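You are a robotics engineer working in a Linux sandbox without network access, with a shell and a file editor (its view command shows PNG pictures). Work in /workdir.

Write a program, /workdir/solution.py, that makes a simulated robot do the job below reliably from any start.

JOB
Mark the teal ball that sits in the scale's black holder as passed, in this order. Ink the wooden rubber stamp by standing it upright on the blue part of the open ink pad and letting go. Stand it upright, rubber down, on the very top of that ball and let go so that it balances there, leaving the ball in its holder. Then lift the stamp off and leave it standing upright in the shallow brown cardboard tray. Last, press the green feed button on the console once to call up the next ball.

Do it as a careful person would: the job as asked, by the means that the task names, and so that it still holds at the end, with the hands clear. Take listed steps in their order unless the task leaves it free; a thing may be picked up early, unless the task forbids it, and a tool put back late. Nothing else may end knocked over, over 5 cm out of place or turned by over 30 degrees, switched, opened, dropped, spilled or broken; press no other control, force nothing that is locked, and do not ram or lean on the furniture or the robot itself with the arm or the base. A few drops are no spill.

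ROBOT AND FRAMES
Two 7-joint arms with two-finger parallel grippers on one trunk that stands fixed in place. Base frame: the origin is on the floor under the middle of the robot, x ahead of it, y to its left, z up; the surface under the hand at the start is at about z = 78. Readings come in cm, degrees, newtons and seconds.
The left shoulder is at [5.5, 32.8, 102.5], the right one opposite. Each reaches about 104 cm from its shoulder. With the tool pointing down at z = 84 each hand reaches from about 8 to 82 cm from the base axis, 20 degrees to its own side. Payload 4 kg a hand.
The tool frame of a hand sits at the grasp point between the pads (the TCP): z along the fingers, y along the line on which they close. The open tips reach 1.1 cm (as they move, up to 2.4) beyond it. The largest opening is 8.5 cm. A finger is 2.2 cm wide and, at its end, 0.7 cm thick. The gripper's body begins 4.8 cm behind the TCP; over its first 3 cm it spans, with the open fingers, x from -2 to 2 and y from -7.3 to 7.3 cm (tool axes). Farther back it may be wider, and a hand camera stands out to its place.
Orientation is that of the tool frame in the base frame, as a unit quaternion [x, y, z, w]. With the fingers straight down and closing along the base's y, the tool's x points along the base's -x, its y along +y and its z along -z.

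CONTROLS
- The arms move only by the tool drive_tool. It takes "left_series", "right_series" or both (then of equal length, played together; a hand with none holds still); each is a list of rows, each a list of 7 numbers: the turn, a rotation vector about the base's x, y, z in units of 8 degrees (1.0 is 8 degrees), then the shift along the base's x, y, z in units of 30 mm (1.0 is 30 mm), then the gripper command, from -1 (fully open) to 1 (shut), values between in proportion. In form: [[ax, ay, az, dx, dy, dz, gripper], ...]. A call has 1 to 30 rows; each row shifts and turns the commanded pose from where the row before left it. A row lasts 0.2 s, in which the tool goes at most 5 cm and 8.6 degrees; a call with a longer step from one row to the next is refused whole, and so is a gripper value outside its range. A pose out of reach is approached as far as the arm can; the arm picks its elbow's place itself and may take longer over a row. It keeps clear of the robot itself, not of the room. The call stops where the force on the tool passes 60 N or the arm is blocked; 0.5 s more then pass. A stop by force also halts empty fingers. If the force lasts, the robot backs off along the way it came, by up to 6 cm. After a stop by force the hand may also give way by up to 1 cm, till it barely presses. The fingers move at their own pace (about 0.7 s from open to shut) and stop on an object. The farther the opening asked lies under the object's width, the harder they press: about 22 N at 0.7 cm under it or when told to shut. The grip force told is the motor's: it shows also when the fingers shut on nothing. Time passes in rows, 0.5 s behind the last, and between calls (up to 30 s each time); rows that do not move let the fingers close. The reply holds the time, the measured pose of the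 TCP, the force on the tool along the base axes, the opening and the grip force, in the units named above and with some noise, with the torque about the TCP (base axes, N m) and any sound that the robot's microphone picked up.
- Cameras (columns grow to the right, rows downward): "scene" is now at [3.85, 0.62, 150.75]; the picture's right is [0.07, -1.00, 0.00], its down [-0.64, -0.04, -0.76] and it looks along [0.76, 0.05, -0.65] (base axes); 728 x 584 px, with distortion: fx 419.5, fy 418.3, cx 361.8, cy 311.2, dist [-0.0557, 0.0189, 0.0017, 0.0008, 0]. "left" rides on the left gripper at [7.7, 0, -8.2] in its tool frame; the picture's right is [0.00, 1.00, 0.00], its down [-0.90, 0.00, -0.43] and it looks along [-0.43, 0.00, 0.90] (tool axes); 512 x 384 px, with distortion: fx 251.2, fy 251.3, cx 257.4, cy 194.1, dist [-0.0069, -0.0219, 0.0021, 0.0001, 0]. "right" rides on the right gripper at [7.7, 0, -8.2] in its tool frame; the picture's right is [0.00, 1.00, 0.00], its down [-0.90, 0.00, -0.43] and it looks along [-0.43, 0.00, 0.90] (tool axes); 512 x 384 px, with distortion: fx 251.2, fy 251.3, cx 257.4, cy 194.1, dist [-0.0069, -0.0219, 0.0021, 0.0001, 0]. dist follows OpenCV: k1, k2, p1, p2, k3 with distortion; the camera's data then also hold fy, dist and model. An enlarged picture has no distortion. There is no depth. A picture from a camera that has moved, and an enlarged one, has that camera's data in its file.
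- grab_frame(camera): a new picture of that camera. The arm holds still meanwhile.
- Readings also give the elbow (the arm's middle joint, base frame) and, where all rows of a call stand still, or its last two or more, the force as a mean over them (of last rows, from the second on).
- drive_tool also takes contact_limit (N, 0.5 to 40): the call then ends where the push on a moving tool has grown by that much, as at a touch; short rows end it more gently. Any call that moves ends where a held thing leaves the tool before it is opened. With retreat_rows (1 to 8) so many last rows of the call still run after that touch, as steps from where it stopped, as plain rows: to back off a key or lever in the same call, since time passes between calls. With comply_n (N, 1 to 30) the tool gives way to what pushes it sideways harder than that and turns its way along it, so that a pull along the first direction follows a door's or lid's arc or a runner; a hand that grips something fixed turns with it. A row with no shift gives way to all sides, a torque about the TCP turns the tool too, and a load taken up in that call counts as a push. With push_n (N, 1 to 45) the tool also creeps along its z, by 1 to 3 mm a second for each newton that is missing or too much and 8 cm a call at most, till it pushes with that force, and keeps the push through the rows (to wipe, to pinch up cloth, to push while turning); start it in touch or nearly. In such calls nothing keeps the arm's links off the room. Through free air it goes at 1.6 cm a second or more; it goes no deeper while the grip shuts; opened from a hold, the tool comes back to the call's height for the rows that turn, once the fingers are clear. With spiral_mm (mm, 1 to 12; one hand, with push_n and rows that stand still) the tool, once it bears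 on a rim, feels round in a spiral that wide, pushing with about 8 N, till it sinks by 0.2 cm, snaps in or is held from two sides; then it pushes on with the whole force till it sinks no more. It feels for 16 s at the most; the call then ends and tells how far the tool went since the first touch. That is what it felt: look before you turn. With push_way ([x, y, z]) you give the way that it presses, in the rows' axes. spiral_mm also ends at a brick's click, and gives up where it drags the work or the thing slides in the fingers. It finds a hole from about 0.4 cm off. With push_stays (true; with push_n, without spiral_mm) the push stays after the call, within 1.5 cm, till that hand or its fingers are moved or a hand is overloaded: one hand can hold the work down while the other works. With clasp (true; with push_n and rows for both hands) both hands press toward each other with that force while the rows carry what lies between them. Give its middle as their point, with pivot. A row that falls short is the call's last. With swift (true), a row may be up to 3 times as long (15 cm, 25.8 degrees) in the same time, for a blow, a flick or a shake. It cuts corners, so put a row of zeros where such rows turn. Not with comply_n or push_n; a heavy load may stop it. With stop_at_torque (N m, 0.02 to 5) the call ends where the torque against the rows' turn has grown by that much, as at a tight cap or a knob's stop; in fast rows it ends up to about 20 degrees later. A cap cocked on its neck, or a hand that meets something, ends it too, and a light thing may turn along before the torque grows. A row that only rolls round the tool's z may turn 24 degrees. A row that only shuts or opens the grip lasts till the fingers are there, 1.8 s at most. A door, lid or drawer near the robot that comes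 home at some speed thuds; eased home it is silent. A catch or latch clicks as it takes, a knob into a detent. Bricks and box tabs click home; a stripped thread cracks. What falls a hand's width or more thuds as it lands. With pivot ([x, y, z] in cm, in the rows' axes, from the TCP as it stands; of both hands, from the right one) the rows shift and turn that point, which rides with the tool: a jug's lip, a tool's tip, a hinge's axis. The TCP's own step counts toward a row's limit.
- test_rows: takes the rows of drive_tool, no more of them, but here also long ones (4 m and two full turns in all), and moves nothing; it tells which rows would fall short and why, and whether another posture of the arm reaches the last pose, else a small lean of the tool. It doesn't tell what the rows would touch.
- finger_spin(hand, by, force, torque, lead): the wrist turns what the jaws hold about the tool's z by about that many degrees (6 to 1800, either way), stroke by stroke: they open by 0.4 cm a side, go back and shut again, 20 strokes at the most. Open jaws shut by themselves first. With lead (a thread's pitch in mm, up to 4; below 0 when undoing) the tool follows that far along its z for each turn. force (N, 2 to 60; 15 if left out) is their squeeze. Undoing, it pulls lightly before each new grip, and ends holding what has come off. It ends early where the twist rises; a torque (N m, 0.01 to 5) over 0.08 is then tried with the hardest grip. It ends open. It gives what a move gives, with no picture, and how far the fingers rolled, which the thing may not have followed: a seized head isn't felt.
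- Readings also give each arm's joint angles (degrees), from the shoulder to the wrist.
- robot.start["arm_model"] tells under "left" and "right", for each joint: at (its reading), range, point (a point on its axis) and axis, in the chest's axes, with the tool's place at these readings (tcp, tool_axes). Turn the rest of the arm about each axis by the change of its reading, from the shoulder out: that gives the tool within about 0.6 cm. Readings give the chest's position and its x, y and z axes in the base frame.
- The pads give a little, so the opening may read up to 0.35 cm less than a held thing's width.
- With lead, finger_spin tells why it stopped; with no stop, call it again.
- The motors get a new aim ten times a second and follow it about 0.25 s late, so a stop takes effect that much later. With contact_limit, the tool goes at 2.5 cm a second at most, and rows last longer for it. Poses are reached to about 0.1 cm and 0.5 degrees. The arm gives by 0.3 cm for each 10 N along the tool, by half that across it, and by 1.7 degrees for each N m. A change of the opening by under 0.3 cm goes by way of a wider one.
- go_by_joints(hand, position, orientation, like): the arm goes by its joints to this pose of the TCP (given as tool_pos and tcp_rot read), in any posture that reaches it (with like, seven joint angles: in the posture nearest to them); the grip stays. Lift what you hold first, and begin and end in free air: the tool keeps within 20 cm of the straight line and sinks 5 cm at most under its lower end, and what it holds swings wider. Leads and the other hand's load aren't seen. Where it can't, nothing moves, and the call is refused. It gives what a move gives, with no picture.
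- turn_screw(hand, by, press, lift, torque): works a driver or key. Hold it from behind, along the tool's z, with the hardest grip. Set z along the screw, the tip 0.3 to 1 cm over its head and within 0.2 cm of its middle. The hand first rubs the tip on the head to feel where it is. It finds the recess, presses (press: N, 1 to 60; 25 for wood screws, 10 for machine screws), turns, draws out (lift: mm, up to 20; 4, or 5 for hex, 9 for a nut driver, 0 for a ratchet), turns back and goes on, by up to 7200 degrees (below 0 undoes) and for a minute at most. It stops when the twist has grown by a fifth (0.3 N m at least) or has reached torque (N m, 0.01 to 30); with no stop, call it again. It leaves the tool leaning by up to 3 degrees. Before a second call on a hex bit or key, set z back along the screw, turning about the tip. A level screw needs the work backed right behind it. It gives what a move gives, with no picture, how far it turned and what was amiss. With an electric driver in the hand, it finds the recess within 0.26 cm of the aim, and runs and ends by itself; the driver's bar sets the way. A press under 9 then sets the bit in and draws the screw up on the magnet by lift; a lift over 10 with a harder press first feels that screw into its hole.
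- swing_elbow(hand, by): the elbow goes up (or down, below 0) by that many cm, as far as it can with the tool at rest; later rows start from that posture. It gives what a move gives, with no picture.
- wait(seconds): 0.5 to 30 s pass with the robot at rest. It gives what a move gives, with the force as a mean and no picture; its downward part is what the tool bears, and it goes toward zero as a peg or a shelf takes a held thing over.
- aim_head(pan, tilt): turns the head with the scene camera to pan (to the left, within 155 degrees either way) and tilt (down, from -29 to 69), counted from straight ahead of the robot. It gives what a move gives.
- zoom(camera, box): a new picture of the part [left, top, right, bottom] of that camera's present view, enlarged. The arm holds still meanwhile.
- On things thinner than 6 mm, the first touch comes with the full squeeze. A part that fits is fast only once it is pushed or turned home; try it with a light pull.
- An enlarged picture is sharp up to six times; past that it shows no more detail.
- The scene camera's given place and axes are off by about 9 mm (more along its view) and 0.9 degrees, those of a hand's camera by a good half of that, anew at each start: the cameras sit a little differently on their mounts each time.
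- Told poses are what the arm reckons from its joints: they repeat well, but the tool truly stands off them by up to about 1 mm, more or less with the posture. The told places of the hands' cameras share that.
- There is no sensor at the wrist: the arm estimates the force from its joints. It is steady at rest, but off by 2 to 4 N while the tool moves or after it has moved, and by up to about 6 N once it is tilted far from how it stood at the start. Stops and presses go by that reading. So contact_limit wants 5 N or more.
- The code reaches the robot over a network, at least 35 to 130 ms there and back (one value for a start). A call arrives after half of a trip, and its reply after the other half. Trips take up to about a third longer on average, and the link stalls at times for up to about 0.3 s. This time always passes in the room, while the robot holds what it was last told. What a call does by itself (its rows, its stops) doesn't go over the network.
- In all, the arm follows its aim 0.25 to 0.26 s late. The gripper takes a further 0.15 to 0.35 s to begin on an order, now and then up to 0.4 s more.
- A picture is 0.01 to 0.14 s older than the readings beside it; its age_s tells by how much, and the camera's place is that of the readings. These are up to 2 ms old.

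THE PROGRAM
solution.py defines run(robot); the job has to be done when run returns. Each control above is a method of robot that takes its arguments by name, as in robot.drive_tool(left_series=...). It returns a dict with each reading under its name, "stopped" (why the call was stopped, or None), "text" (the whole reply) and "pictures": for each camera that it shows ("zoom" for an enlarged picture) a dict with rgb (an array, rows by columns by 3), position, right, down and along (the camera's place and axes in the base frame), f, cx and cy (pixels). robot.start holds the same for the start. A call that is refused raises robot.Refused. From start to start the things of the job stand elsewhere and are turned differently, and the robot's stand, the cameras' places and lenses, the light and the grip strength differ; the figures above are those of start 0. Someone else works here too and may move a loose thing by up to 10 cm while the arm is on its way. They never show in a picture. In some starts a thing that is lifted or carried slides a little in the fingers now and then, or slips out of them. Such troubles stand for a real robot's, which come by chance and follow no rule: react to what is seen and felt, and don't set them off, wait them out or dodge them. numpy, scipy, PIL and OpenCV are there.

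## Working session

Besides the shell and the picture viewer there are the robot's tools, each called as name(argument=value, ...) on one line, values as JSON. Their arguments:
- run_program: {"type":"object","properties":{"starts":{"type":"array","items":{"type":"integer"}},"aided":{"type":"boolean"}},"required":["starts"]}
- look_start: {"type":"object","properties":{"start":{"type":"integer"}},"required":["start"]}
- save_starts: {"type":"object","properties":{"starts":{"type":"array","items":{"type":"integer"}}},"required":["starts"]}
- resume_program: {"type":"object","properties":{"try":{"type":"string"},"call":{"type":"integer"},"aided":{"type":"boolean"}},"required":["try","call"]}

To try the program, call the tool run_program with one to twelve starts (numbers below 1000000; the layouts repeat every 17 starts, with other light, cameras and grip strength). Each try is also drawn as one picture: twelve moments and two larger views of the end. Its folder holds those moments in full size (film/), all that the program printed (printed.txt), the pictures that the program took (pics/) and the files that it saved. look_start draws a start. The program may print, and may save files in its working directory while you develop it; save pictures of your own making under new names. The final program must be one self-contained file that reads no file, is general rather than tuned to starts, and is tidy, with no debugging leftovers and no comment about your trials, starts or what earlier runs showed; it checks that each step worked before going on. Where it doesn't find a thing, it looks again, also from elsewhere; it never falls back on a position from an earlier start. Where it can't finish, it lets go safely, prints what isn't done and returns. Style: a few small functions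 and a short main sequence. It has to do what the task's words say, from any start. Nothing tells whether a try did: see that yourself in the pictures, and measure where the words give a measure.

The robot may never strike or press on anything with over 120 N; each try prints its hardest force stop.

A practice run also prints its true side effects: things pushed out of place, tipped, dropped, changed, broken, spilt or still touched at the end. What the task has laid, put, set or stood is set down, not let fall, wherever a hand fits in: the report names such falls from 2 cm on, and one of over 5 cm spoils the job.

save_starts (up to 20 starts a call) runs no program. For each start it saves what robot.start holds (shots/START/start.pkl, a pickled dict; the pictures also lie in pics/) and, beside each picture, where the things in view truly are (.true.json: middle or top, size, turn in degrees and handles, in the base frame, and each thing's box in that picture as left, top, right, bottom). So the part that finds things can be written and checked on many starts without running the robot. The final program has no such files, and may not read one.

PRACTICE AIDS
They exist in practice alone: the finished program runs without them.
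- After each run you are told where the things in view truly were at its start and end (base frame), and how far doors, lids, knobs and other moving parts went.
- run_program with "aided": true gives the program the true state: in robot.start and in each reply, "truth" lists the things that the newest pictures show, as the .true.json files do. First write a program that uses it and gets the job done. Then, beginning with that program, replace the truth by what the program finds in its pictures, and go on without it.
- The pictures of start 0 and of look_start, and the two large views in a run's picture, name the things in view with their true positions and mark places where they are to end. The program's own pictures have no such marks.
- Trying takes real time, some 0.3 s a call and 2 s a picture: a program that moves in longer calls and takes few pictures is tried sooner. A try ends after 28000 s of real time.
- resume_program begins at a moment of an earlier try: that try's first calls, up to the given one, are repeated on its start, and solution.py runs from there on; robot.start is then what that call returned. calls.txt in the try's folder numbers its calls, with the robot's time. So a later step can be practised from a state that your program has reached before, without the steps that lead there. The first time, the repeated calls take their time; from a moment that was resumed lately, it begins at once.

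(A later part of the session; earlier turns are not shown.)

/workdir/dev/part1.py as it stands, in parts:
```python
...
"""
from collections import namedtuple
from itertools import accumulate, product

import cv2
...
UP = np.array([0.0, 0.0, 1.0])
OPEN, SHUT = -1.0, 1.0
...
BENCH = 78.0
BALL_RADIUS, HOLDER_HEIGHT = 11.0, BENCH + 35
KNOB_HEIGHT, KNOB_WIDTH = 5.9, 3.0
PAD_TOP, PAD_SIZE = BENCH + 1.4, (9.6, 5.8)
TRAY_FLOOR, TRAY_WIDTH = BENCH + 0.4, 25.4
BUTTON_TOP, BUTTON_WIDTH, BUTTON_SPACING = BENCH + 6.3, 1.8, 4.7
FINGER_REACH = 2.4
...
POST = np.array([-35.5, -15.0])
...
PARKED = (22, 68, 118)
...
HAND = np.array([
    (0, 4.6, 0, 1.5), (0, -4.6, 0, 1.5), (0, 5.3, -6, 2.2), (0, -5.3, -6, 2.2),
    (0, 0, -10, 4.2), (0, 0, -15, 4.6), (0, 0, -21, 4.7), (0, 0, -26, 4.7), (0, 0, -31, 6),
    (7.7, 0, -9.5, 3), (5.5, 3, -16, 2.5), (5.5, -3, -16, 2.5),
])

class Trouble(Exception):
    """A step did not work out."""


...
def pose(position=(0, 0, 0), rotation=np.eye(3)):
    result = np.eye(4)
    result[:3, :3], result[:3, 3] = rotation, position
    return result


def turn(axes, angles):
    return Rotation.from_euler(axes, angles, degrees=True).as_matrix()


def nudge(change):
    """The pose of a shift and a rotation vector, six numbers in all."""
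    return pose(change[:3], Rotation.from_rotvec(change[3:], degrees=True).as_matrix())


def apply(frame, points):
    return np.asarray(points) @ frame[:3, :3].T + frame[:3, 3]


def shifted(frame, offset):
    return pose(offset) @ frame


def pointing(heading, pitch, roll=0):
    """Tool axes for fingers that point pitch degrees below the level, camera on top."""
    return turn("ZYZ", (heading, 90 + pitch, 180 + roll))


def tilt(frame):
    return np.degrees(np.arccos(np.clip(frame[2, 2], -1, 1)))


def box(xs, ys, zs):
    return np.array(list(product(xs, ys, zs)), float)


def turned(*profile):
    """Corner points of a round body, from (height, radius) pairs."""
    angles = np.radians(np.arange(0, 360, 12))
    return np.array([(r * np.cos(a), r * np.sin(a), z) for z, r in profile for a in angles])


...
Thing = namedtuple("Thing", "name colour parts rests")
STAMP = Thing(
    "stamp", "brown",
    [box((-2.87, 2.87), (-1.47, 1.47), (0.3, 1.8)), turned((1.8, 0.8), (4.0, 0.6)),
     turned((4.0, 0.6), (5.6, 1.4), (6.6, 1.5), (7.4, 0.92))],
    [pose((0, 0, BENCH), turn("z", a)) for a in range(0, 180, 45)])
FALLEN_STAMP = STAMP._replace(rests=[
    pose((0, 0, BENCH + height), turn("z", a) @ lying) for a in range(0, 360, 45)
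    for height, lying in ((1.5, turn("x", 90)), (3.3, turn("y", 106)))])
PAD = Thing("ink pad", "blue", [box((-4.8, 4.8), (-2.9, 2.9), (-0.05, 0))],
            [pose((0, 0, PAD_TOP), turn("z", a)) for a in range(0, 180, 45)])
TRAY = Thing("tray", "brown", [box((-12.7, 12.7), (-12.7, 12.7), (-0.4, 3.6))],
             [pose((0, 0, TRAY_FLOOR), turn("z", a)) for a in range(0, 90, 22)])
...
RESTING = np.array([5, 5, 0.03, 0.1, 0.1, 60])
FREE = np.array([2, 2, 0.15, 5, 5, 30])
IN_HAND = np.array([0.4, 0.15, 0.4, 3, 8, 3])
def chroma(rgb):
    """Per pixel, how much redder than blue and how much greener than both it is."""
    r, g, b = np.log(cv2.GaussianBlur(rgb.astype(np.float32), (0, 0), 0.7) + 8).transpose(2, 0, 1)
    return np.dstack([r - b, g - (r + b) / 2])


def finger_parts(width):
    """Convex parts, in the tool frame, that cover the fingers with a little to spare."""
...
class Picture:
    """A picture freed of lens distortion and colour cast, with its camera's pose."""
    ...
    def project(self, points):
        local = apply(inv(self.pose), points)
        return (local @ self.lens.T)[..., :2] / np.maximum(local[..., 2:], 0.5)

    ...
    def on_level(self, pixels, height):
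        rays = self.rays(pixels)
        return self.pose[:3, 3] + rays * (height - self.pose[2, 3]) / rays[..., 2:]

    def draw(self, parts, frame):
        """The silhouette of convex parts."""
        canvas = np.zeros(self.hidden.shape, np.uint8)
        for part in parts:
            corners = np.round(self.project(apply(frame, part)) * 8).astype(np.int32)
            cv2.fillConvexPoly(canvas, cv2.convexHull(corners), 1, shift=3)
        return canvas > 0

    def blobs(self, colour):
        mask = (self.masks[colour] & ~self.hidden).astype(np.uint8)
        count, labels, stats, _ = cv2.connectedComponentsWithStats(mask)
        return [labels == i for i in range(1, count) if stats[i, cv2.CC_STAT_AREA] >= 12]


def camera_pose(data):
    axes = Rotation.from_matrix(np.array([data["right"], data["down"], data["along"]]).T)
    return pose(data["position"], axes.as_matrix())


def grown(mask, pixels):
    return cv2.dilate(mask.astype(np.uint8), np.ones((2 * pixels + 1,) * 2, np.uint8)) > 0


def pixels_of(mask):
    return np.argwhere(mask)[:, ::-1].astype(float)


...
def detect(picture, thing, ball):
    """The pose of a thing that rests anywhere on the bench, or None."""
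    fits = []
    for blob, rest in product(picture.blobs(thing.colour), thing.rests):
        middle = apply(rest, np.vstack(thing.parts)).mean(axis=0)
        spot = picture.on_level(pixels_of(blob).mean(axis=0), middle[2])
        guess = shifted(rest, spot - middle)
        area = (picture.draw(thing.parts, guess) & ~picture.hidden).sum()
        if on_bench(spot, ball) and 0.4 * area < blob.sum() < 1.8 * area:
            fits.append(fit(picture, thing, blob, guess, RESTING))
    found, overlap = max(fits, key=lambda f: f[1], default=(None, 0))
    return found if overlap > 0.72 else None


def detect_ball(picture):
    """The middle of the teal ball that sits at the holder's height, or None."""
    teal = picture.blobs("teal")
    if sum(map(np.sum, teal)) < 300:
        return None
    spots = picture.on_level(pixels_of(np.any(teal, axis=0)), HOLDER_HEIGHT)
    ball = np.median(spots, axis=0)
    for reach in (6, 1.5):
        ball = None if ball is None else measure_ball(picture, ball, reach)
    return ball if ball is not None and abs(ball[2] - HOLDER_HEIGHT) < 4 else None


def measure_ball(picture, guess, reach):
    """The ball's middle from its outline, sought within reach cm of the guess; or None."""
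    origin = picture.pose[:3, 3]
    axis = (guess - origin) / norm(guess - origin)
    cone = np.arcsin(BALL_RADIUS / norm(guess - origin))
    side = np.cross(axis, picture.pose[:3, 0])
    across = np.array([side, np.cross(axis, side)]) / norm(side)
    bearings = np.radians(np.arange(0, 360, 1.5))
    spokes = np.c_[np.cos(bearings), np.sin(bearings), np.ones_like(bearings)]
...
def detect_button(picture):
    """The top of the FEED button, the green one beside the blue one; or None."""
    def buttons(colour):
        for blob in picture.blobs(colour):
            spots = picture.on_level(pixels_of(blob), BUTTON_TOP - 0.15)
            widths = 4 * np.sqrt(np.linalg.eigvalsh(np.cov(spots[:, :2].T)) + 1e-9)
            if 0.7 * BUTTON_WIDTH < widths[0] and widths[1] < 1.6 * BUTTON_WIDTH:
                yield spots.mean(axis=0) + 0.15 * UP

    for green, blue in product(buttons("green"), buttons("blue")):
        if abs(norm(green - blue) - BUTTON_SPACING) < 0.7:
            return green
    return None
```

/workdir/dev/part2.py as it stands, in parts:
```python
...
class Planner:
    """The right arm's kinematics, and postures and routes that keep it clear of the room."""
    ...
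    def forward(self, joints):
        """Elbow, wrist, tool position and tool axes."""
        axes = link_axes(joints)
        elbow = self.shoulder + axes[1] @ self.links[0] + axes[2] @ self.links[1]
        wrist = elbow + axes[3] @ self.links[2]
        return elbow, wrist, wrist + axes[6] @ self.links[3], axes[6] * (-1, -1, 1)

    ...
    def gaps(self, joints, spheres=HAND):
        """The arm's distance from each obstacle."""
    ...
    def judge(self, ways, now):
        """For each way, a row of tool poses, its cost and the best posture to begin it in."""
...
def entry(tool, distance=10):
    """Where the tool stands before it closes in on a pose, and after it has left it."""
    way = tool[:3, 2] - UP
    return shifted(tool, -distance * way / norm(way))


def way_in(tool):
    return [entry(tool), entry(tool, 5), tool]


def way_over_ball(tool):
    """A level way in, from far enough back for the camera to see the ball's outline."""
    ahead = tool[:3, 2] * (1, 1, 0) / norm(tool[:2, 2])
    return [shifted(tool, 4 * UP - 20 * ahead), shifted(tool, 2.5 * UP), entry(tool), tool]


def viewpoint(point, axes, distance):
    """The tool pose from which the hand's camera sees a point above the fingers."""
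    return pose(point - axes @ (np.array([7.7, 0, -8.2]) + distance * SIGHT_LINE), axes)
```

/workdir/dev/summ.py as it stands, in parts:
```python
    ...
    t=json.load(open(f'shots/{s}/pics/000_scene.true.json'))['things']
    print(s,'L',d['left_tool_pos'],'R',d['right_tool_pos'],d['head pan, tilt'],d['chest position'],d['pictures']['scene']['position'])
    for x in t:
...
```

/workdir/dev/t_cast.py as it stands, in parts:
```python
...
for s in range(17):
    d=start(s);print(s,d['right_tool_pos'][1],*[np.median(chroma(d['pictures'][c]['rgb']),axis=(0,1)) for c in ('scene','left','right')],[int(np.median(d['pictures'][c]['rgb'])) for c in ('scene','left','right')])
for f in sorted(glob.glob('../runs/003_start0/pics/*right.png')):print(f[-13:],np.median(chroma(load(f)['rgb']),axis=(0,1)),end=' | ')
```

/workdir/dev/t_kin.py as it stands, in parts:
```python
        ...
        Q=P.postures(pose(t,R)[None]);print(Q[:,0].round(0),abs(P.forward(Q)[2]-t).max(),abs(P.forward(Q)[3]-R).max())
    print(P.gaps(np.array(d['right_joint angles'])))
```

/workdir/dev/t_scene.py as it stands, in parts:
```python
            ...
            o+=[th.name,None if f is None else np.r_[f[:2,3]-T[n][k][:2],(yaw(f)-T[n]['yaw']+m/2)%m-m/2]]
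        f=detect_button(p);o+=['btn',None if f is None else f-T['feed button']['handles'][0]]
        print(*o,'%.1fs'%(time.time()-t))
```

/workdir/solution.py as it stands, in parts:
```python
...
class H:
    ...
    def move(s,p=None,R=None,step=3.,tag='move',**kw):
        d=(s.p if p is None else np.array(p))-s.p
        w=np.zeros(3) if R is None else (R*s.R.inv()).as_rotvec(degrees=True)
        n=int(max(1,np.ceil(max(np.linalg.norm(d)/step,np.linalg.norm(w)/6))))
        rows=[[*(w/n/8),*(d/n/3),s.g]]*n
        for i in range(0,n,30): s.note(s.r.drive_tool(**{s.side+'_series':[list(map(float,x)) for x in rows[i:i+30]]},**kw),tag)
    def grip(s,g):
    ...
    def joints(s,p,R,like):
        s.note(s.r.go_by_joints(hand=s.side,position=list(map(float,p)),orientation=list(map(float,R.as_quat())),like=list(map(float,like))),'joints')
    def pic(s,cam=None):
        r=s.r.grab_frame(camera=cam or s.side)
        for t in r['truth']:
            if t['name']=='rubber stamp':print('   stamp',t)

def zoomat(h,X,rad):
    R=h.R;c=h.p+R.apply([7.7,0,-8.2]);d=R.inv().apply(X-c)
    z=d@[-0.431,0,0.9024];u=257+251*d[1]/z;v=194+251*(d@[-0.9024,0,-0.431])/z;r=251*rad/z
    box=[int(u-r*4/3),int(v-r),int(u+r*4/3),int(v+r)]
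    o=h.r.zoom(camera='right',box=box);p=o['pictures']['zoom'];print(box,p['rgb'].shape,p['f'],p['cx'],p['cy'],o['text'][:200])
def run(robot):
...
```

```bash
cd /workdir/dev && cat > part3.py <<'E'


# ------------------------------------------------------------------ the robot

class Cell:
    """The robot's right hand and cameras, and what they have learnt about the work cell."""

    def __init__(self, robot):
        self.robot, self.reading = robot, robot.start
        self.planner = Planner(robot.start)
        pictures = robot.start["pictures"]
        self.casts = {name: np.median(chroma(data["rgb"]), axis=(0, 1))
                      for name, data in pictures.items()}
        self.mount = inv(self.tool) @ camera_pose(pictures["right"])
        self.correction = np.eye(4)     # the hand camera's true pose in its told one
        self.sightings = []             # told camera poses, each with the ball as seen from it
        self.places = {}                # where things were last seen
        self.command = OPEN
        self.held = None                # the stamp's pose in the tool frame
        self.way_out = None             # where to draw back to before going elsewhere

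    @property
    def tool(self):
        axes = Rotation.from_quat(self.reading["right_tcp_rot"]).as_matrix()
        return pose(self.reading["right_tool_pos"], axes)

    @property
    def joints(self):
        return np.array(self.reading["right_joint angles"])

    @property
    def ball(self):
        return self.planner.ball

    def call(self, control, **arguments):
        """Use a control of the robot, and notice if the stamp has left the fingers."""
        try:
            self.reading = getattr(self.robot, control)(**arguments)
        except self.robot.Refused as refusal:
            raise Trouble(f"{control} was refused: {refusal}")
        if self.held is not None and self.reading["right_width"] < 0.8:
            self.held = None
            raise Trouble("the stamp slipped out of the fingers")
        return self.reading

    def drive(self, target, step=2.0, **options):
        """Move the tool in a straight line; says whether it was stopped on the way."""
        shift = target[:3, 3] - self.tool[:3, 3]
        swing = Rotation.from_matrix(target[:3, :3] @ self.tool[:3, :3].T).as_rotvec(degrees=True)
        count = int(max(norm(shift) / step, norm(swing) / 4)) + 1
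        rows = [[*(swing / 8 / count).tolist(), *(shift / 3 / count).tolist(), self.command]] * count
        return any(self.call("drive_tool", right_series=rows[i:i + 30], **options)["stopped"]
                   for i in range(0, count, 30))

    def move(self, target, step=1.0):
        """Move the tool in a straight line that should be free."""
        self.drive(target, step, contact_limit=15)
        if norm(self.tool[:3, 3] - target[:3, 3]) > 0.8:
            raise Trouble("the hand was stopped on its way")

    def grip(self, command):
        self.command, self.held = command, None
        self.call("drive_tool", right_series=[[0, 0, 0, 0, 0, 0, command]] * 2)

    def draw_back(self):
        if self.way_out is not None:
            target, self.way_out = self.way_out, None
            self.drive(target, 1.5)

    def travel(self, ways):
        """Go to the beginning of the best of these ways, and give its number."""
        self.draw_back()
        costs, postures = self.planner.judge(ways, self.joints)
        best = int(costs.argmin())
        if costs[best] == np.inf:
            raise Trouble("the arm cannot get there")
        spheres = HAND if self.held is None else np.vstack([HAND, (*apply(self.held, UP), 3.3)])
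        route = self.planner.route(self.joints, postures[best], spheres)
        for leg in np.split(route[1:], 3):
            if abs(route[-1] - route[0]).max() < 45 and np.allclose(route[15], route.mean(axis=0)):
                leg = route[-1:]
            self.swing(leg[-1])
        return best

    def swing(self, goal):
        """Go to a posture by the joints, in steps short enough to follow the planned line."""
        start = self.joints
        count = int(np.ceil((abs(goal - start).max() - 0.5) / 45))
        for joints in np.linspace(start, goal, count + 1)[1:]:
            *_, position, axes = self.planner.forward(joints)
            if self.call("go_by_joints", hand="right", position=position.tolist(), like=joints.tolist(),
                         orientation=Rotation.from_matrix(axes).as_quat().tolist())["stopped"]:
                raise Trouble("the arm was stopped on its way")

    def look(self, around=None, radius=0):
        """A picture from the hand, enlarged round a point if one is given."""
        if around is None:
            data = self.call("grab_frame", camera="right")["pictures"]["right"]
        else:
            lens = self.robot.start["pictures"]["right"]
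            size = np.array(lens["rgb"].shape[1::-1])
            x, y, z = apply(inv(self.tool @ self.mount), around)
            half = size / 2 * np.clip(2 * lens["f"] * radius / z / size[1], 0.3, 0.98)
            middle = (lens["cx"], lens["cy"]) + lens["f"] * np.array([x, y]) / z
            middle = np.clip(middle, half + 1, size - half - 1)
            window = np.r_[middle - half, middle + half].round().astype(int).tolist()
            data = self.call("zoom", camera="right", box=window)["pictures"]["zoom"]
        picture = Picture(data, self.casts["right"], self.correction)
        picture.hidden |= picture.draw(finger_parts(self.reading["right_width"]), self.tool)
        return picture

    def look_past_stamp(self):
        picture = self.look()
        if self.held is not None:
            picture.hidden |= grown(picture.draw(STAMP.parts, self.tool @ self.held), 8)
        return picture

    def look_from_head(self):
        return Picture(self.call("grab_frame", camera="scene")["pictures"]["scene"],
                       self.casts["scene"])

    def hover_over(self, point):
        """Take the hand's camera to where it has a good view of a point."""
        bearing = self.planner.bearing(point)
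        self.travel([[viewpoint(point, pointing(bearing + heading, pitch), 36)]
                     for heading in range(-90, 91, 15) for pitch in (35, 50, 65)])

    def find(self, name, detector):
        """Search the bench with both cameras until the hand's camera shows the thing."""
        for offset in (None, (-25, 12, -35), (-25, 48, -35), (-14, 24, -35), (-28, 0, -35)):
            if offset is not None:
                self.hover_over(self.ball + offset)
            found = detector(self.look_past_stamp())
            hint = detector(self.look_from_head()) if found is None else None
            if hint is not None:
                self.hover_over(hint[:3, 3])
                found = detector(self.look_past_stamp())
            if found is not None:
                self.places[name] = found
                return found
        raise Trouble(f"the {name} is not to be seen")

    def place_of(self, thing):
        """Where a thing was last seen; if that is not known, it is searched for."""
        if self.places.get(thing.name) is None:
            self.find(thing.name, lambda picture: detect(picture, thing, self.ball))
        return self.places[thing.name]

    def follow(self, thing, spread=RESTING):
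        """Look whether a thing is still about where it was; gives its pose or None."""
        picture, before = self.look_past_stamp(), self.places[thing.name]
        found = track(picture, thing, before, spread)
        self.places[thing.name] = detect(picture, thing, self.ball) if found is None else found
        return found

    def sight_ball(self, reach):
        """Measure the ball, and refine its place and the camera's from all such sightings."""
        picture = self.look(self.ball, BALL_RADIUS + reach + 1)
        found = measure_ball(picture, self.ball, reach)
        if found is None:
            return False
        self.sightings.append((picture.pose @ inv(self.correction), apply(inv(picture.pose), found)))

        def misfit(x):
            seen = [apply(told @ nudge(x[:6]), ball * (1 + x[6])) for told, ball in self.sightings]
            return np.r_[np.ravel(seen - x[7:]) / 0.06, x[:6] / 0.4, x[6] / 0.003]

        x = least_squares(misfit, np.r_[np.zeros(7), found]).x
        self.correction, self.planner.ball = nudge(x[:6]), x[7:]
        return True

    def check_hold(self):
        """Measure how the stamp sits in the fingers now."""
        stamp = self.tool @ self.held
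        picture = self.look(apply(stamp, 4 * UP), 5)
        pivot = pose(apply(stamp, KNOB_HEIGHT * UP), self.tool[:3, :3])
        for swing in (0, 20, -20, 45, -45):
            guess = pivot @ pose(rotation=turn("y", swing)) @ inv(pivot) @ stamp
            found = track(picture, STAMP, guess, IN_HAND, pivot)
            if found is not None:
                self.held = inv(self.tool) @ found
                return True
        return False


# ------------------------------------------------------------------ the steps

def get_ready(cell):
    """Find the ball, park the left arm and bring the right one inside the guard."""
    for pan in (None, -25, 25, 0):
        if pan is not None:
            cell.call("aim_head", pan=pan, tilt=35)
        cell.planner.ball = detect_ball(cell.look_from_head())
        if cell.ball is not None:
            break
    else:
        raise Trouble("the teal ball is not to be seen")
    shift = (PARKED - np.array(cell.reading["left_tool_pos"])) / 3 / 15
    cell.call("drive_tool", left_series=[[0, 0, 0, *shift.tolist(), OPEN]] * 15)
    post = cell.ball[:2] + POST
    if cell.tool[1, 3] < post[1]:
        cell.drive(shifted(cell.tool, (post[0] - 19 - cell.tool[0, 3], 0, 0)), 3)


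def calibrate(cell):
    """View the ball from several sides, which fixes both its place and the camera's."""
    for heading, pitch, roll, distance in BALL_VIEWS:
        bearing = cell.planner.bearing(cell.ball) + heading
        cell.travel([[viewpoint(cell.ball, pointing(bearing + h, p, roll), distance)]
                     for h in (0, -8, 8) for p in (pitch, 0.7 * pitch + 6)])
        if not cell.sightings:
            found = detect_ball(cell.look())
            cell.planner.ball = cell.ball if found is None else found
        cell.sight_ball(1.5)
    if len(cell.sightings) < 3:
        raise Trouble("the ball's outline could not be measured")


def spots_on(base, angles):
    return [base @ pose(rotation=turn("z", angle)) for angle in angles]


def pick_up(cell, spots, way=way_in):
    """Take the stamp by its knob, in a grip that can also stand it on one of the spots."""
    for _ in range(5):
        stamp = cell.place_of(STAMP)
        depth = pose((0, 0, -1.5 if tilt(stamp) > 45 else 0))
        grips = [pose(KNOB_HEIGHT * UP, pointing(heading, pitch)) @ depth
                 for heading in range(0, 360, 15) for pitch in (20, 27, 45, 60, 75, 90)]
        taking, _ = cell.planner.judge([way_in(stamp @ grip) for grip in grips], cell.joints)
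        order = np.argsort(taking)[:40]
        ways = [way(spot @ grips[i]) for i in order for spot in spots]
        setting = cell.planner.judge(ways, cell.joints)[0].reshape(len(order), -1).min(axis=1)
        grip = grips[order[(taking[order] + np.minimum(setting, 1e4)).argmin()]]
        cell.travel([way_in(stamp @ grip)])
        if close_on_stamp(cell, grip):
            return
    raise Trouble("the stamp could not be gripped")


def close_on_stamp(cell, grip):
    """Close in on the stamp while watching it, grip it and lift it; says whether that worked."""
    planned = cell.places[STAMP.name] @ grip
    for distance in (4, 0, 0):
        stamp = cell.follow(STAMP, RESTING if tilt(planned @ inv(grip)) < 1 else FREE)
        if stamp is None or norm((stamp @ grip - planned)[:3, 3]) > 2:
            return False
        target = pose((stamp @ grip)[:3, 3], planned[:3, :3])
        cell.way_out = entry(target)
        if norm((entry(target, distance) - cell.tool)[:3, 3]) > 0.12:
            cell.move(entry(target, distance))
    cell.places[STAMP.name] = None
    cell.grip(SHUT)
    if abs(cell.reading["right_width"] - KNOB_WIDTH) > 0.6:
        cell.grip(OPEN)
        return False
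    cell.held = inv(cell.tool) @ stamp
    cell.move(shifted(cell.tool, 1.5 * UP))
    cell.draw_back()
    cell.check_hold()
    return True


def set_down(cell, spot, watch=True):
    """Lower the stamp on to a spot until it touches, let go and draw back."""
    cell.way_out = entry(spot @ inv(cell.held))
    for height in (2.5, 1.0, 1.0):
        cell.move(shifted(spot @ inv(cell.held), height * UP))
        if watch and not cell.check_hold():
            raise Trouble("the stamp cannot be made out in the fingers")
        if height == 1 and norm((cell.tool @ cell.held - spot)[:2, 3]) < 0.12:
            break
    for _ in range(3):
        cell.drive(shifted(spot @ inv(cell.held), -0.7 * UP), 0.07, contact_limit=5)
        if (cell.tool @ cell.held)[2, 3] < spot[2, 3] + 0.3:
            break
    cell.places[STAMP.name] = cell.tool @ cell.held
    cell.places[STAMP.name][2, 3] = spot[2, 3]
    cell.grip(OPEN)
    cell.draw_back()
    cell.call("wait", seconds=1.5)


def stand_on(cell, thing, angles):
    """Carry the stamp to the pad or the tray, wherever that is by then, and stand it there."""
    if cell.held is None:
        pick_up(cell, spots_on(cell.place_of(thing), angles))
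    for _ in range(5):
        base = cell.place_of(thing)
        ways = [way_in(spot @ inv(cell.held)) for spot in spots_on(base, angles)]
        angle = angles[cell.travel(ways)]
        found = cell.follow(thing)
        if found is not None and norm((found - base)[:3, 3]) < 2:
            return set_down(cell, *spots_on(found, [angle]), watch=thing is not TRAY)
    raise Trouble(f"the {thing.name} does not stay in its place")


def ink_stamp(cell):
    stand_on(cell, PAD, (0, 8, -8, 180, 188, 172))
    stamp = cell.follow(STAMP, FREE)
    if stamp is None or tilt(stamp) > 8:
        raise Trouble("the stamp is not standing on the pad")
    picture = cell.look()
    picture.hidden |= grown(picture.draw(STAMP.parts, stamp), 3)
    pad = cell.places[PAD.name] = track(picture, PAD, cell.places[PAD.name], RESTING)
    if pad is None or (abs(apply(inv(pad) @ stamp, STAMP.parts[0])[:, :2]) > PAD_REACH).any():
        raise Trouble("the stamp is not wholly on the blue")
    cell.places[STAMP.name] = pose((*stamp[:2, 3], PAD_TOP), turn("z", yaw(stamp)))


def mark_ball(cell):
    angles = range(0, 360, 15)
    pick_up(cell, spots_on(pose(cell.ball + BALL_RADIUS * UP), angles), way_over_ball)
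    spots = spots_on(pose(cell.ball + BALL_RADIUS * UP), angles)
    spot = spots[cell.travel([way_over_ball(spot @ inv(cell.held)) for spot in spots])]
    if not cell.sight_ball(1.0):
        raise Trouble("the ball is not where it was")
    spot[:3, 3] = cell.ball + BALL_RADIUS * UP
    set_down(cell, spot)
    stamp = cell.follow(STAMP, FREE)
    if stamp is None or tilt(stamp) > 8 or norm((stamp - spot)[:3, 3]) > 0.8:
        raise Trouble("the stamp did not balance on the very top of the ball")


def stow_stamp(cell):
    stamp = cell.places.get(STAMP.name)
    if stamp is not None and stamp[2, 3] > HOLDER_HEIGHT:
        close_on_stamp(cell, pose(KNOB_HEIGHT * UP, stamp[:3, :3].T @ cell.tool[:3, :3]))
    stand_on(cell, TRAY, range(0, 360, 15))
    stamp = cell.places[STAMP.name]
    if not shows_outline(cell.look(apply(stamp, 4 * UP), 7), STAMP, stamp):
        cell.places[STAMP.name] = None
        raise Trouble("the stamp is not standing in the tray")


def press_feed(cell):
    button = cell.find("feed button", detect_button)[:3, 3]
    bearing = cell.planner.bearing(button)
    tools = [pose(button, pointing(bearing + heading, pitch)) @ pose((1.1, 0, -FINGER_REACH))
             for heading in range(-60, 1, 10) for pitch in (45, 55)]
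    tool = tools[cell.travel([way_in(tool) for tool in tools])]
    before = cell.look()
    found = detect_button(before)
    if found is None:
        raise Trouble("the feed button is not to be seen")
    tool, cell.way_out = shifted(tool, found[:3, 3] - button), cell.tool
    cell.grip(SHUT)
    cell.move(shifted(tool, UP))
    cell.drive(shifted(tool, -UP), 0.08, contact_limit=14)
    clicked = "click" in cell.reading.get("heard", "")
    cell.drive(shifted(tool, 2 * UP))
    cell.draw_back()
    cell.grip(OPEN)
    lit, now = before.masks["green"], cell.look().masks["green"]
    if not clicked and (now & ~grown(lit, 3)).sum() < 0.05 * lit.sum():
        raise Trouble("the feeder did not answer the button")


def let_go_safely(cell):
    """Stand a stamp that is still held on the nearest place that will take it."""
    for thing in (TRAY, PAD):
        with suppress(Trouble):
            if cell.held is not None:
                stand_on(cell, thing, range(0, 360, 15))


def run(robot):
    cell = Cell(robot)
    steps = [get_ready, calibrate, ink_stamp, mark_ball, stow_stamp, press_feed]
    done = failures = 0
    while done < len(steps) and failures < 8:
        try:
            steps[done](cell)
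            done += 1
        except Trouble as trouble:
            print(f"{steps[done].__name__}: {trouble}")
            failures += 1
            if steps[done] is mark_ball:
                done -= 1
            with suppress(Trouble):
                if cell.held is None:
                    cell.grip(OPEN)
                cell.draw_back()
    let_go_safely(cell)
    for step in steps[max(done, 2):]:
        print("Not done:", step.__name__.replace("_", " "))
E
python3 - <<'E'
s=open('part1.py').read()
s=s.replace("from collections import namedtuple\n","from collections import namedtuple\nfrom contextlib import suppress\n")
s=s.replace("PAD_TOP, PAD_SIZE = BENCH + 1.4, (9.6, 5.8)","PAD_TOP, PAD_REACH = BENCH + 1.4, (4.8, 2.9)")
s=s.replace("TRAY_FLOOR, TRAY_WIDTH = BENCH + 0.4, 25.4","TRAY_FLOOR = BENCH + 0.4")
s=s.replace('''

class Trouble''','''
# Views of the ball for calibration: heading from the ball's bearing, pitch, roll, distance.
BALL_VIEWS = [(-20, 35, 0, 42), (-15, 25, -50, 42), (-50, 20, -50, 30),
              (-35, 5, 50, 30), (-15, 50, 50, 30)]


class Trouble''',1)
s=s.replace('''def box(xs''','''def yaw(frame):
    return np.degrees(np.arctan2(frame[1, 0], frame[0, 0]))


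def box(xs''')
a=s.index('STAMP = Thing(');b=s.index('PAD = Thing')
s=s[:a]+'''STAMP = Thing(
    "stamp", "brown",
    [box((-2.87, 2.87), (-1.47, 1.47), (0.3, 1.8)), turned((1.8, 0.8), (4.0, 0.6)),
     turned((4.0, 0.6), (5.6, 1.4), (6.6, 1.5), (7.4, 0.92))],
    [pose((0, 0, BENCH + height), turn("z", a) @ axes) for height, axes, span in
     ((0, np.eye(3), 180), (1.5, turn("x", 90), 360), (3.3, turn("y", 106), 360))
     for a in range(0, span, 45)])
'''+s[b:]
a=s.index('def detect_ball');b=s.index('def measure_ball')
s=s[:a]+'''def shows_outline(picture, thing, frame):
    """Whether the picture has edges along the thing's outline, whatever its colour."""
    drawn = picture.draw(thing.parts, frame)
    rim = drawn & grown(~drawn, 1) & ~picture.hidden
    edges = cv2.Canny(cv2.GaussianBlur(picture.rgb, (0, 0), 1.5), 8, 16) > 0
    return (grown(edges, 5) & rim).sum() > 0.6 * rim.sum()


def detect_ball(picture):
    """The middle of the teal ball at the holder's height, roughly if it is half hidden."""
    teal = picture.blobs("teal")
    if sum(map(np.sum, teal)) < 300:
        return None
    middle, _ = cv2.minEnclosingCircle(pixels_of(np.any(teal, axis=0)).astype(np.float32))
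    rough = picture.on_level(middle, HOLDER_HEIGHT)
    ball = measure_ball(picture, rough, 5)
    return rough if ball is None or abs(ball[2] - HOLDER_HEIGHT) > 3 else ball


'''+s[b:]
s=s.replace('''            return green
    return None''','''            return pose(green)
    return None''')
open('part1.py','w').write(s)
E
cat > debug.py <<'E'


# ---- DEBUG HOOKS (dev build only)
np.set_printoptions(precision=2, suppress=True, linewidth=220)
import time as _time
_call, _look, _track, _fit, _sight, _run = Cell.call, Cell.look, track, fit, Cell.sight_ball, run
_S = {"n": 0, "truth": {}, "last": None}
def _dcall(self, control, **a):
    _S["n"] += 1
    try:
        return _call(self, control, **a)
    finally:
        r = self.reading
        for t in reversed(r.get("truth") or []): _S["truth"][t["name"]] = t
        if control not in ("grab_frame", "zoom"):
            g = self.planner.gaps(self.joints) if self.ball is not None else np.zeros(1)
            ex = ("like", np.round(self.joints - a["like"]).astype(int)) if "like" in a else (a.get("contact_limit", ""),)
            print(_S["n"], control[:5], r["time"], self.tool[:3, 3], self.joints.round().astype(int), "gap %.1f@%d" % (g.min(), g.argmin()), "F", r["right_wrist_force"], "w", r["right_width"], *ex, r["stopped"] or "", r.get("heard", ""))
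Cell.call = _dcall
def _err(name, f):
    key = {"stamp": "rubber stamp", "ink pad": "ink pad", "tray": "box lid"}[name]
    t = _S["truth"].get(key)
    if f is None or t is None: return ""
    if name == "stamp": return "err %s yaw %.0f/%s %s" % (apply(f, 3.7 * UP) - t["centre"], yaw(f), t.get("yaw"), {k: v for k, v in t.items() if k not in ("name", "centre", "size", "yaw", "box", "handles")})
    return "err %s yaw %.0f/%s" % (f[:2, 3] - t["top"][:2], yaw(f), t.get("yaw"))
def fit(*a, **k):
    r = _fit(*a, **k); _S["last"] = r
    return r
def track(picture, thing, guess, spread, about=None):
    _S["last"] = None
    f = _track(picture, thing, guess, spread, about); l = _S["last"]
    print("   ", _S["n"], "track", thing.name, "OK" if f is not None else "LOST", "" if l is None else "iou %.2f at %s d %s tilt %.1f" % (l[1], l[0][:3, 3], (l[0] - guess)[:3, 3], tilt(l[0])), _err(thing.name, f))
    if l is not None:
        im = picture.rgb[:, :, ::-1].copy(); im[picture.hidden] //= 2
        d = picture.draw(thing.parts, l[0]); im[d & grown(~d, 1)] = (0, 255, 0)
        m = picture.masks[thing.colour]; im[m & grown(~m, 1)] = (0, 0, 255)
        cv2.imwrite("dbg_%03d.jpg" % _S["n"], im)
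    return f
_detect = detect
def detect(picture, thing, ball):
    f = _detect(picture, thing, ball)
    print("   ", _S["n"], "detect", thing.name, None if f is None else "%s tilt %.0f" % (f[:3, 3], tilt(f)), _err(thing.name, f))
    return f
def _dsight(self, reach):
    ok = _sight(self, reach); t = _S["truth"].get("soccer ball")
    c = self.correction
    print("   ", _S["n"], "ball", ok, self.ball, "" if t is None else self.ball - t["centre"], "corr", c[:3, 3], Rotation.from_matrix(c[:3, :3]).as_rotvec(degrees=True),
          "res", np.array([norm(apply(a @ c, b) - self.ball) for a, b in self.sightings]))
    return ok
Cell.sight_ball = _dsight
_so = shows_outline
def shows_outline(picture, thing, frame):
    drawn = picture.draw(thing.parts, frame)
    rim = drawn & grown(~drawn, 1) & ~picture.hidden
    edges = cv2.Canny(cv2.GaussianBlur(picture.rgb, (0, 0), 1.5), 8, 16) > 0
    print("   ", _S["n"], "outline %.2f" % ((grown(edges, 5) & rim).sum() / rim.sum()))
    im = picture.rgb[:, :, ::-1].copy(); im[rim] = (0, 255, 0); im[edges] = (0, 0, 255); cv2.imwrite("dbg_%03d.jpg" % _S["n"], im)
    return _so(picture, thing, frame)
def run(robot):
    t = _time.process_time()
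    _run(robot)
    print("cpu %.0f" % (_time.process_time() - t))
E
cat > build.sh <<'E'
cd /workdir/dev
cat part1.py part2.py part3.py > core.py
if [ "$1" = final ]; then cp core.py ../solution.py; else cat core.py debug.py > ../solution.py; fi
python3 -c "import ast;ast.parse(open('../solution.py').read())" && wc -l ../solution.py
E
sh build.sh
```

```text
923 ../solution.py
```

run_program(starts=[0], aided=true)

```text
start 0: the program crashed; ended at 0 s after 1 calls; force stops 0; side effects: none; picture: runs/005_start0/film.png
truly, at the start (base frame, cm): rubber stamp middle [50.4, -8.3, 81.7], turned 115.0 degrees; ink pad top [57.1, 4.2, 79.4], turned 13.0 degrees; soccer ball middle [79.8, -16.9, 113.0], turned -90.0 degrees; box lid top [52.9, 34.0, 78.4], turned -90.0 degrees; feed button middle [75.8, 18.5, 83.9], slid to -0.0 (shut 0.0, open 0.4); index card middle [53.0, -48.0, 78.1], turned -87.0 degrees; box lid middle [52.9, 34.0, 80.0], turned -90.0 degrees; index card middle [53.0, -65.0, 78.1], turned -92.0 degrees
truly, at the end (base frame, cm): rubber stamp middle [50.4, -8.3, 81.7], turned 115.0 degrees; ink pad top [57.1, 4.2, 79.4], turned 13.0 degrees; soccer ball middle [79.8, -16.9, 113.0], turned -90.0 degrees; box lid top [52.9, 34.0, 78.4], turned -90.0 degrees; feed button middle [75.8, 18.5, 83.9], slid to -0.0 (shut 0.0, open 0.4); index card middle [53.0, -48.0, 78.1], turned -87.0 degrees; box lid middle [52.9, 34.0, 80.0], turned -90.0 degrees; index card middle [53.0, -65.0, 78.1], turned -92.0 degrees
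truly, parts that move: feed button slides from 0 (shut) to 4 (open) mm: -0 at the start, -0 to -0 on the way, -0 at the end
Traceback (most recent call last):
  File "solution.py", line 922, in run
    _run(robot)
    ~~~~^^^^^^^
  File "solution.py", line 848, in run
    steps[done](cell)
    ~~~~~~~~~~~^^^^^^
  File "solution.py", line 673, in get_ready
    shift = (PARKED - np.array(cell.reading["left_tool_pos"])) / 3 / 15
                               ~~~~~~~~~~~~^^^^^^^^^^^^^^^^^
KeyError: 'left_tool_pos'
```

```bash
cd /workdir/dev && python3 - <<'E'
s=open('part3.py').read()
s=s.replace('''            self.reading = getattr(self.robot, control)(**arguments)
        except self.robot.Refused as refusal:
            raise Trouble(f"{control} was refused: {refusal}")
''','''            reply = getattr(self.robot, control)(**arguments)
        except self.robot.Refused as refusal:
            raise Trouble(f"{control} was refused: {refusal}") from None
        self.reading = {**self.reading, "heard": "", **reply}
''').replace('cell.reading.get("heard", "")','cell.reading["heard"]')
open('part3.py','w').write(s)
E
sh build.sh
```

```text
924 ../solution.py
```

run_program(starts=[0], aided=true)

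```text
start 0: the program ran to its end; ended at 54 s after 37 calls; force stops 0; side effects: none; picture: runs/006_start0/film.png
truly, at the start (base frame, cm): rubber stamp middle [50.4, -8.3, 81.7], turned 115.0 degrees; ink pad top [57.1, 4.2, 79.4], turned 13.0 degrees; soccer ball middle [79.8, -16.9, 113.0], turned -90.0 degrees; box lid top [52.9, 34.0, 78.4], turned -90.0 degrees; feed button middle [75.8, 18.5, 83.9], slid to -0.0 (shut 0.0, open 0.4); index card middle [53.0, -48.0, 78.1], turned -87.0 degrees; box lid middle [52.9, 34.0, 80.0], turned -90.0 degrees; index card middle [53.0, -65.0, 78.1], turned -92.0 degrees
truly, at the end (base frame, cm): rubber stamp middle [50.4, -8.3, 81.7], turned 115.0 degrees; ink pad top [57.1, 4.2, 79.4], turned 13.0 degrees; soccer ball middle [79.8, -16.9, 113.0], turned -90.0 degrees; box lid top [52.9, 34.0, 78.4], turned -90.0 degrees; feed button middle [75.8, 18.5, 83.9], slid to -0.0 (shut 0.0, open 0.4); scale ball holder middle [79.9, -16.9, 100.5], slid to 0.06 (shut -0.1, open 0.4)
truly, parts that move: feed button slides from 0 (shut) to 4 (open) mm: -0 at the start, -0 to -0 on the way, -0 at the end; scale ball holder slides from -1 (shut) to 4 (open) mm: 0.6 at the start, 0.6 to 0.6 on the way, 0.6 at the end; calibrate button slides from 0 (shut) to 4 (open) mm: -0 at the start, -0 to -0 on the way, -0 at the end; emergency stop slides from 0 (shut) to 8 (open) mm: 0 at the start, 0 to 0 on the way, 0 at the end; tare button slides from 0 (shut) to 4 (open) mm: -0 at the start, -0 to -0 on the way, -0 at the end; reset button slides from 0 (shut) to 4 (open) mm: -0 at the start, -0 to -0 on the way, -0 at the end; main switch turns from 0 (shut) to 90 (open) degrees: 90 at the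 start, 90 to 90 on the way, 90 at the end; air valve lever turns from 0 (shut) to 90 (open) degrees: 90 at the start, 90 to 90 on the way, 90 at the end
26 -10 102 -21 -18 -24] gap 9.5@10 F [-0.9, 0.6, -0.7] w 8.52 like [-1  0 -1  0  0  0  0]  
21 go_by 33.5 [ 59.69   9.61 114.12] [ 48  24  -5 108 -48 -43 -16] gap 8.6@10 F [-2.3, 1.6, 1.1] w 8.52 like [0 0 0 0 0 0 1]  
22 go_by 35.6 [ 59.68 -11.94 115.21] [ 50  23   0 115 -74 -69 -10] gap 7.9@10 F [-2.3, 0.6, 5.7] w 8.52 like [0 0 0 0 0 0 0]  
    23 ball True [ 79.77 -16.81 113.  ] [-0.03  0.09 -0.  ] corr [-0.13  0.08  0.26] [-0.01  0.24 -0.  ] res [0.03 0.02 0.03 0.03]
24 go_by 38.2 [ 62.38 -15.8  117.47] [ 38  21 -10  99 -93 -69  18] gap 4.9@0 F [-0.9, -0.4, 4.3] w 8.52 like [0 0 0 0 0 0 0]  
25 go_by 40.4 [ 63.85 -16.52 120.39] [  26   20  -20   82 -112  -69   46] gap 4.2@0 F [-0.4, -2.4, 3.6] w 8.52 like [0 0 0 0 0 0 0]  
26 go_by 42.6 [ 64.59 -14.25 126.75] [  13   18  -30   66 -131  -68   73] gap 8.7@0 F [-0.7, -1.0, 3.6] w 8.52 like [0 0 0 0 0 0 0]  
    27 ball True [ 79.86 -16.86 112.98] [ 0.06  0.04 -0.02] corr [-0.11  0.04  0.36] [ 0.02  0.26 -0.  ] res [0.03 0.01 0.03 0.03 0.03]
    28 detect ink pad [57.5   4.73 79.4 ] tilt 0 err [0.4  0.53] yaw 12/13.0
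    29 detect stamp [64.06 22.   81.3 ] tilt 106 err [13.63 33.86 -1.42] yaw -90/115.0 {'tilt': 0, 'foot_top_z': [78.0, 85.4]}
ink_stamp: the arm cannot get there
30 drive 45.6 [ 64.59 -14.26 126.72] [  13   18  -30   66 -131  -68   73] gap 8.8@0 F [-1.3, -0.6, 3.4] w 8.52   
ink_stamp: the arm cannot get there
31 drive 46.7 [ 64.6  -14.26 126.72] [  13   18  -30   66 -131  -68   73] gap 8.8@0 F [-1.4, -0.5, 3.2] w 8.52   
ink_stamp: the arm cannot get there
32 drive 47.9 [ 64.59 -14.26 126.72] [  13   18  -30   66 -131  -68   73] gap 8.8@0 F [-1.3, -0.5, 3.2] w 8.52   
ink_stamp: the arm cannot get there
33 drive 49.0 [ 64.6  -14.26 126.72] [  13   18  -30   66 -131  -68   73] gap 8.8@0 F [-1.3, -0.6, 3.0] w 8.52   
ink_stamp: the arm cannot get there
34 drive 50.1 [ 64.59 -14.26 126.72] [  13   18  -30   66 -131  -68   73] gap 8.8@0 F [-1.0, -0.8, 3.2] w 8.52   
ink_stamp: the arm cannot get there
35 drive 51.3 [ 64.59 -14.26 126.72] [  13   18  -30   66 -131  -68   73] gap 8.8@0 F [-0.7, -0.5, 3.3] w 8.52   
ink_stamp: the arm cannot get there
36 drive 52.4 [ 64.59 -14.26 126.72] [  13   18  -30   66 -131  -68   73] gap 8.8@0 F [-0.8, -0.7, 3.3] w 8.52   
ink_stamp: the arm cannot get there
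37 drive 53.5 [ 64.6  -14.26 126.72] [  13   18  -30   66 -131  -68   73] gap 8.8@0 F [-0.8, -1.0, 3.3] w 8.52   
Not done: ink stamp
Not done: mark ball
Not done: stow stamp
Not done: press feed
cpu 3
```

```bash
cd /workdir/dev && python3 - <<'E'
s=open('part1.py').read()
s=s.replace('''    def blobs(self''','''    def shows(self, points):
        """The share of the points that lie in plain view."""
        return 1 - map_coordinates(self.hidden * 1.0, self.project(points).T[::-1], order=0, cval=1).mean()

    def blobs(self''')
s=s.replace('''    found, overlap = max(fits, key=lambda f: f[1], default=(None, 0))
''','''    fits = [f for f in fits if all(picture.shows(apply(f[0], part)) > 0.7 for part in thing.parts)]
    found, overlap = max(fits, key=lambda f: f[1], default=(None, 0))
''')
open('part1.py','w').write(s)
s=open('part3.py').read()
s=s.replace("pitch), 36)]","pitch), 40)]")
open('part3.py','w').write(s)
E
sh build.sh
```

```text
929 ../solution.py
```

run_program(starts=[0], aided=true)

```text
start 0: the program ran to its end; ended at 210 s after 139 calls; force stops 0; side effects: none; picture: runs/007_start0/film.png
truly, at the start (base frame, cm): rubber stamp middle [50.4, -8.3, 81.7], turned 115.0 degrees; ink pad top [57.1, 4.2, 79.4], turned 13.0 degrees; soccer ball middle [79.8, -16.9, 113.0], turned -90.0 degrees; box lid top [52.9, 34.0, 78.4], turned -90.0 degrees; feed button middle [75.8, 18.5, 83.9], slid to -0.0 (shut 0.0, open 0.4); index card middle [53.0, -48.0, 78.1], turned -87.0 degrees; box lid middle [52.9, 34.0, 80.0], turned -90.0 degrees; index card middle [53.0, -65.0, 78.1], turned -92.0 degrees
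truly, at the end (base frame, cm): rubber stamp middle [52.2, 34.1, 82.1], turned -113.0 degrees; ink pad top [57.0, 4.2, 79.4], turned 13.0 degrees; soccer ball middle [79.8, -16.9, 113.0], turned -90.0 degrees; box lid top [52.8, 34.0, 78.4], turned -90.0 degrees; feed button middle [75.8, 18.5, 83.9], slid to -0.0 (shut 0.0, open 0.4); reset button middle [75.8, 13.8, 83.9], slid to -0.0 (shut 0.0, open 0.4); main switch middle [76.6, 25.5, 84.5], turned to 90.0 degrees (shut 0.0, open 90.0); tare button middle [75.8, 9.1, 83.9], slid to -0.0 (shut 0.0, open 0.4); calibrate button middle [75.8, 4.4, 83.9], slid to -0.0 (shut 0.0, open 0.4); emergency stop middle [82.9, 0.5, 85.9], slid to 0.0 (shut 0.0, open 0.8); air valve lever middle [79.1, 37.0, 84.0], turned to 90.0 degrees (shut 0.0, open 90.0); ink pad middle [56.2, 7.7, 78.8], turned 13.0 degrees; box lid middle [52.8, 34.0, 80.0], turned -90.0 degrees; ball stand middle [100.0, 22.0, 79.4], turned -90.0 degrees; test weight middle [86.9, 45.5, 80.9], turned -90.0 degrees; test weight middle [94.9, 45.5, 80.4], turned -90.0 degrees
truly, parts that move: feed button slides from 0 (shut) to 4 (open) mm: -0 at the start, -0 to 4 on the way, -0 at the end; scale ball holder slides from -1 (shut) to 4 (open) mm: 0.6 at the start, 0.6 to 0.8 on the way, 0.6 at the end; calibrate button slides from 0 (shut) to 4 (open) mm: -0 at the start, -0 to -0 on the way, -0 at the end; emergency stop slides from 0 (shut) to 8 (open) mm: 0 at the start, 0 to 0 on the way, 0 at the end; tare button slides from 0 (shut) to 4 (open) mm: -0 at the start, -0 to -0 on the way, -0 at the end; reset button slides from 0 (shut) to 4 (open) mm: -0 at the start, -0 to -0 on the way, -0 at the end; main switch turns from 0 (shut) to 90 (open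) degrees: 90 at the start, 90 to 90 on the way, 90 at the end; air valve lever turns from 0 (shut) to 90 (open) degrees: 90 at the start, 90 to 90 on the way, 90 at the end
ine 0.75
114 go_by 176.9 [ 57.86  10.93 104.17] [ 32  30 -29  97 -89 -38  79] gap 12.0@1 F [-1.6, -0.2, 2.2] w 8.52 like [0 0 1 0 0 1 0]  
115 go_by 177.8 [ 57.86  10.96 104.14] [ 32  31 -29  97 -89 -38  79] gap 11.9@1 F [-1.8, -0.6, 2.1] w 8.52 like [0 0 1 0 0 1 0]  
116 go_by 178.6 [ 57.86  10.96 104.14] [ 32  31 -29  97 -89 -38  79] gap 11.9@1 F [-1.8, -0.7, 1.9] w 8.52 like [0 0 1 0 0 1 0]  
118 go_by 181.4 [71.15 17.15 96.  ] [  32   55  -32   58 -110  -46  113] gap 8.5@1 F [1.2, 1.8, 0.9] w 8.52 like [-1  0 -2  0  2 -1 -1]  
119 go_by 182.3 [71.12 17.16 96.04] [  32   55  -32   58 -110  -46  113] gap 8.5@1 F [1.2, 1.9, 0.5] w 8.52 like [-1  0 -2  0  2 -1 -1]  
120 go_by 183.2 [71.12 17.16 96.03] [  32   55  -32   58 -110  -46  113] gap 8.5@1 F [1.1, 1.7, 0.7] w 8.52 like [-1  0 -2  0  2 -1 -1]  
press_feed: the feed button is not to be seen
122 drive 184.4 [71.12 17.16 96.03] [  32   55  -32   58 -110  -46  113] gap 8.5@1 F [1.0, 1.8, 0.8] w 8.52   
125 go_by 186.8 [ 63.42  13.   109.43] [  29   38  -33   62 -131  -55  132] gap 8.7@1 F [0.8, 1.3, 1.1] w 8.52 like [-1  0 -3  0  2 -1 -1]  
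126 go_by 187.7 [ 63.44  13.   109.4 ] [  29   38  -33   62 -131  -55  132] gap 8.7@1 F [1.0, 0.8, 1.2] w 8.52 like [-1  0 -3  0  2 -1 -1]  
127 go_by 188.5 [ 63.44  13.   109.4 ] [  29   38  -33   62 -131  -55  132] gap 8.7@1 F [1.0, 0.5, 1.3] w 8.52 like [-1  0 -3  0  2 -1 -1]  
129 go_by 190.5 [72.61 17.07 96.38] [  30   59  -33   41 -135  -54  149] gap 7.6@1 F [-1.8, 1.4, 2.2] w 8.52 like [-1  1 -3  0  3 -1 -1]  
130 go_by 191.3 [72.6  17.02 96.41] [  30   59  -33   41 -135  -54  149] gap 7.5@1 F [-1.4, 1.5, 2.0] w 8.52 like [-1  1 -3  0  3 -1 -1]  
131 go_by 192.2 [72.6  17.02 96.4 ] [  30   59  -33   41 -135  -54  149] gap 7.5@1 F [-1.1, 1.5, 1.7] w 8.52 like [-1  1 -3  0  3 -1 -1]  
133 drive 194.4 [72.6  17.02 96.4 ] [  30   59  -33   41 -135  -54  149] gap 7.5@1 F [-0.7, 1.6, 1.6] w 0.0   
134 drive 198.7 [75.37 18.33 87.91] [  30   68  -33   36 -132  -49  149] gap 2.4@5 F [-0.5, -0.2, 1.1] w 0.0 15  
135 drive 204.6 [75.39 18.27 86.42] [  30   69  -32   39 -130  -46  147] gap 0.9@5 F [-2.2, 0.8, 8.1] w 0.0 14  click, thud
136 drive 205.8 [75.25 18.35 88.22] [  31   68  -32   35 -134  -50  150] gap 2.7@5 F [-0.8, 1.0, 0.8] w 0.0   
137 drive 207.6 [72.7  16.99 96.42] [  30   59  -34   42 -133  -54  148] gap 7.3@1 F [-2.5, 1.5, -0.1] w 0.0   
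138 drive 209.4 [72.68 17.03 96.45] [  30   59  -34   42 -133  -54  148] gap 7.3@1 F [-2.1, 1.5, 0.5] w 8.52   
cpu 6
```

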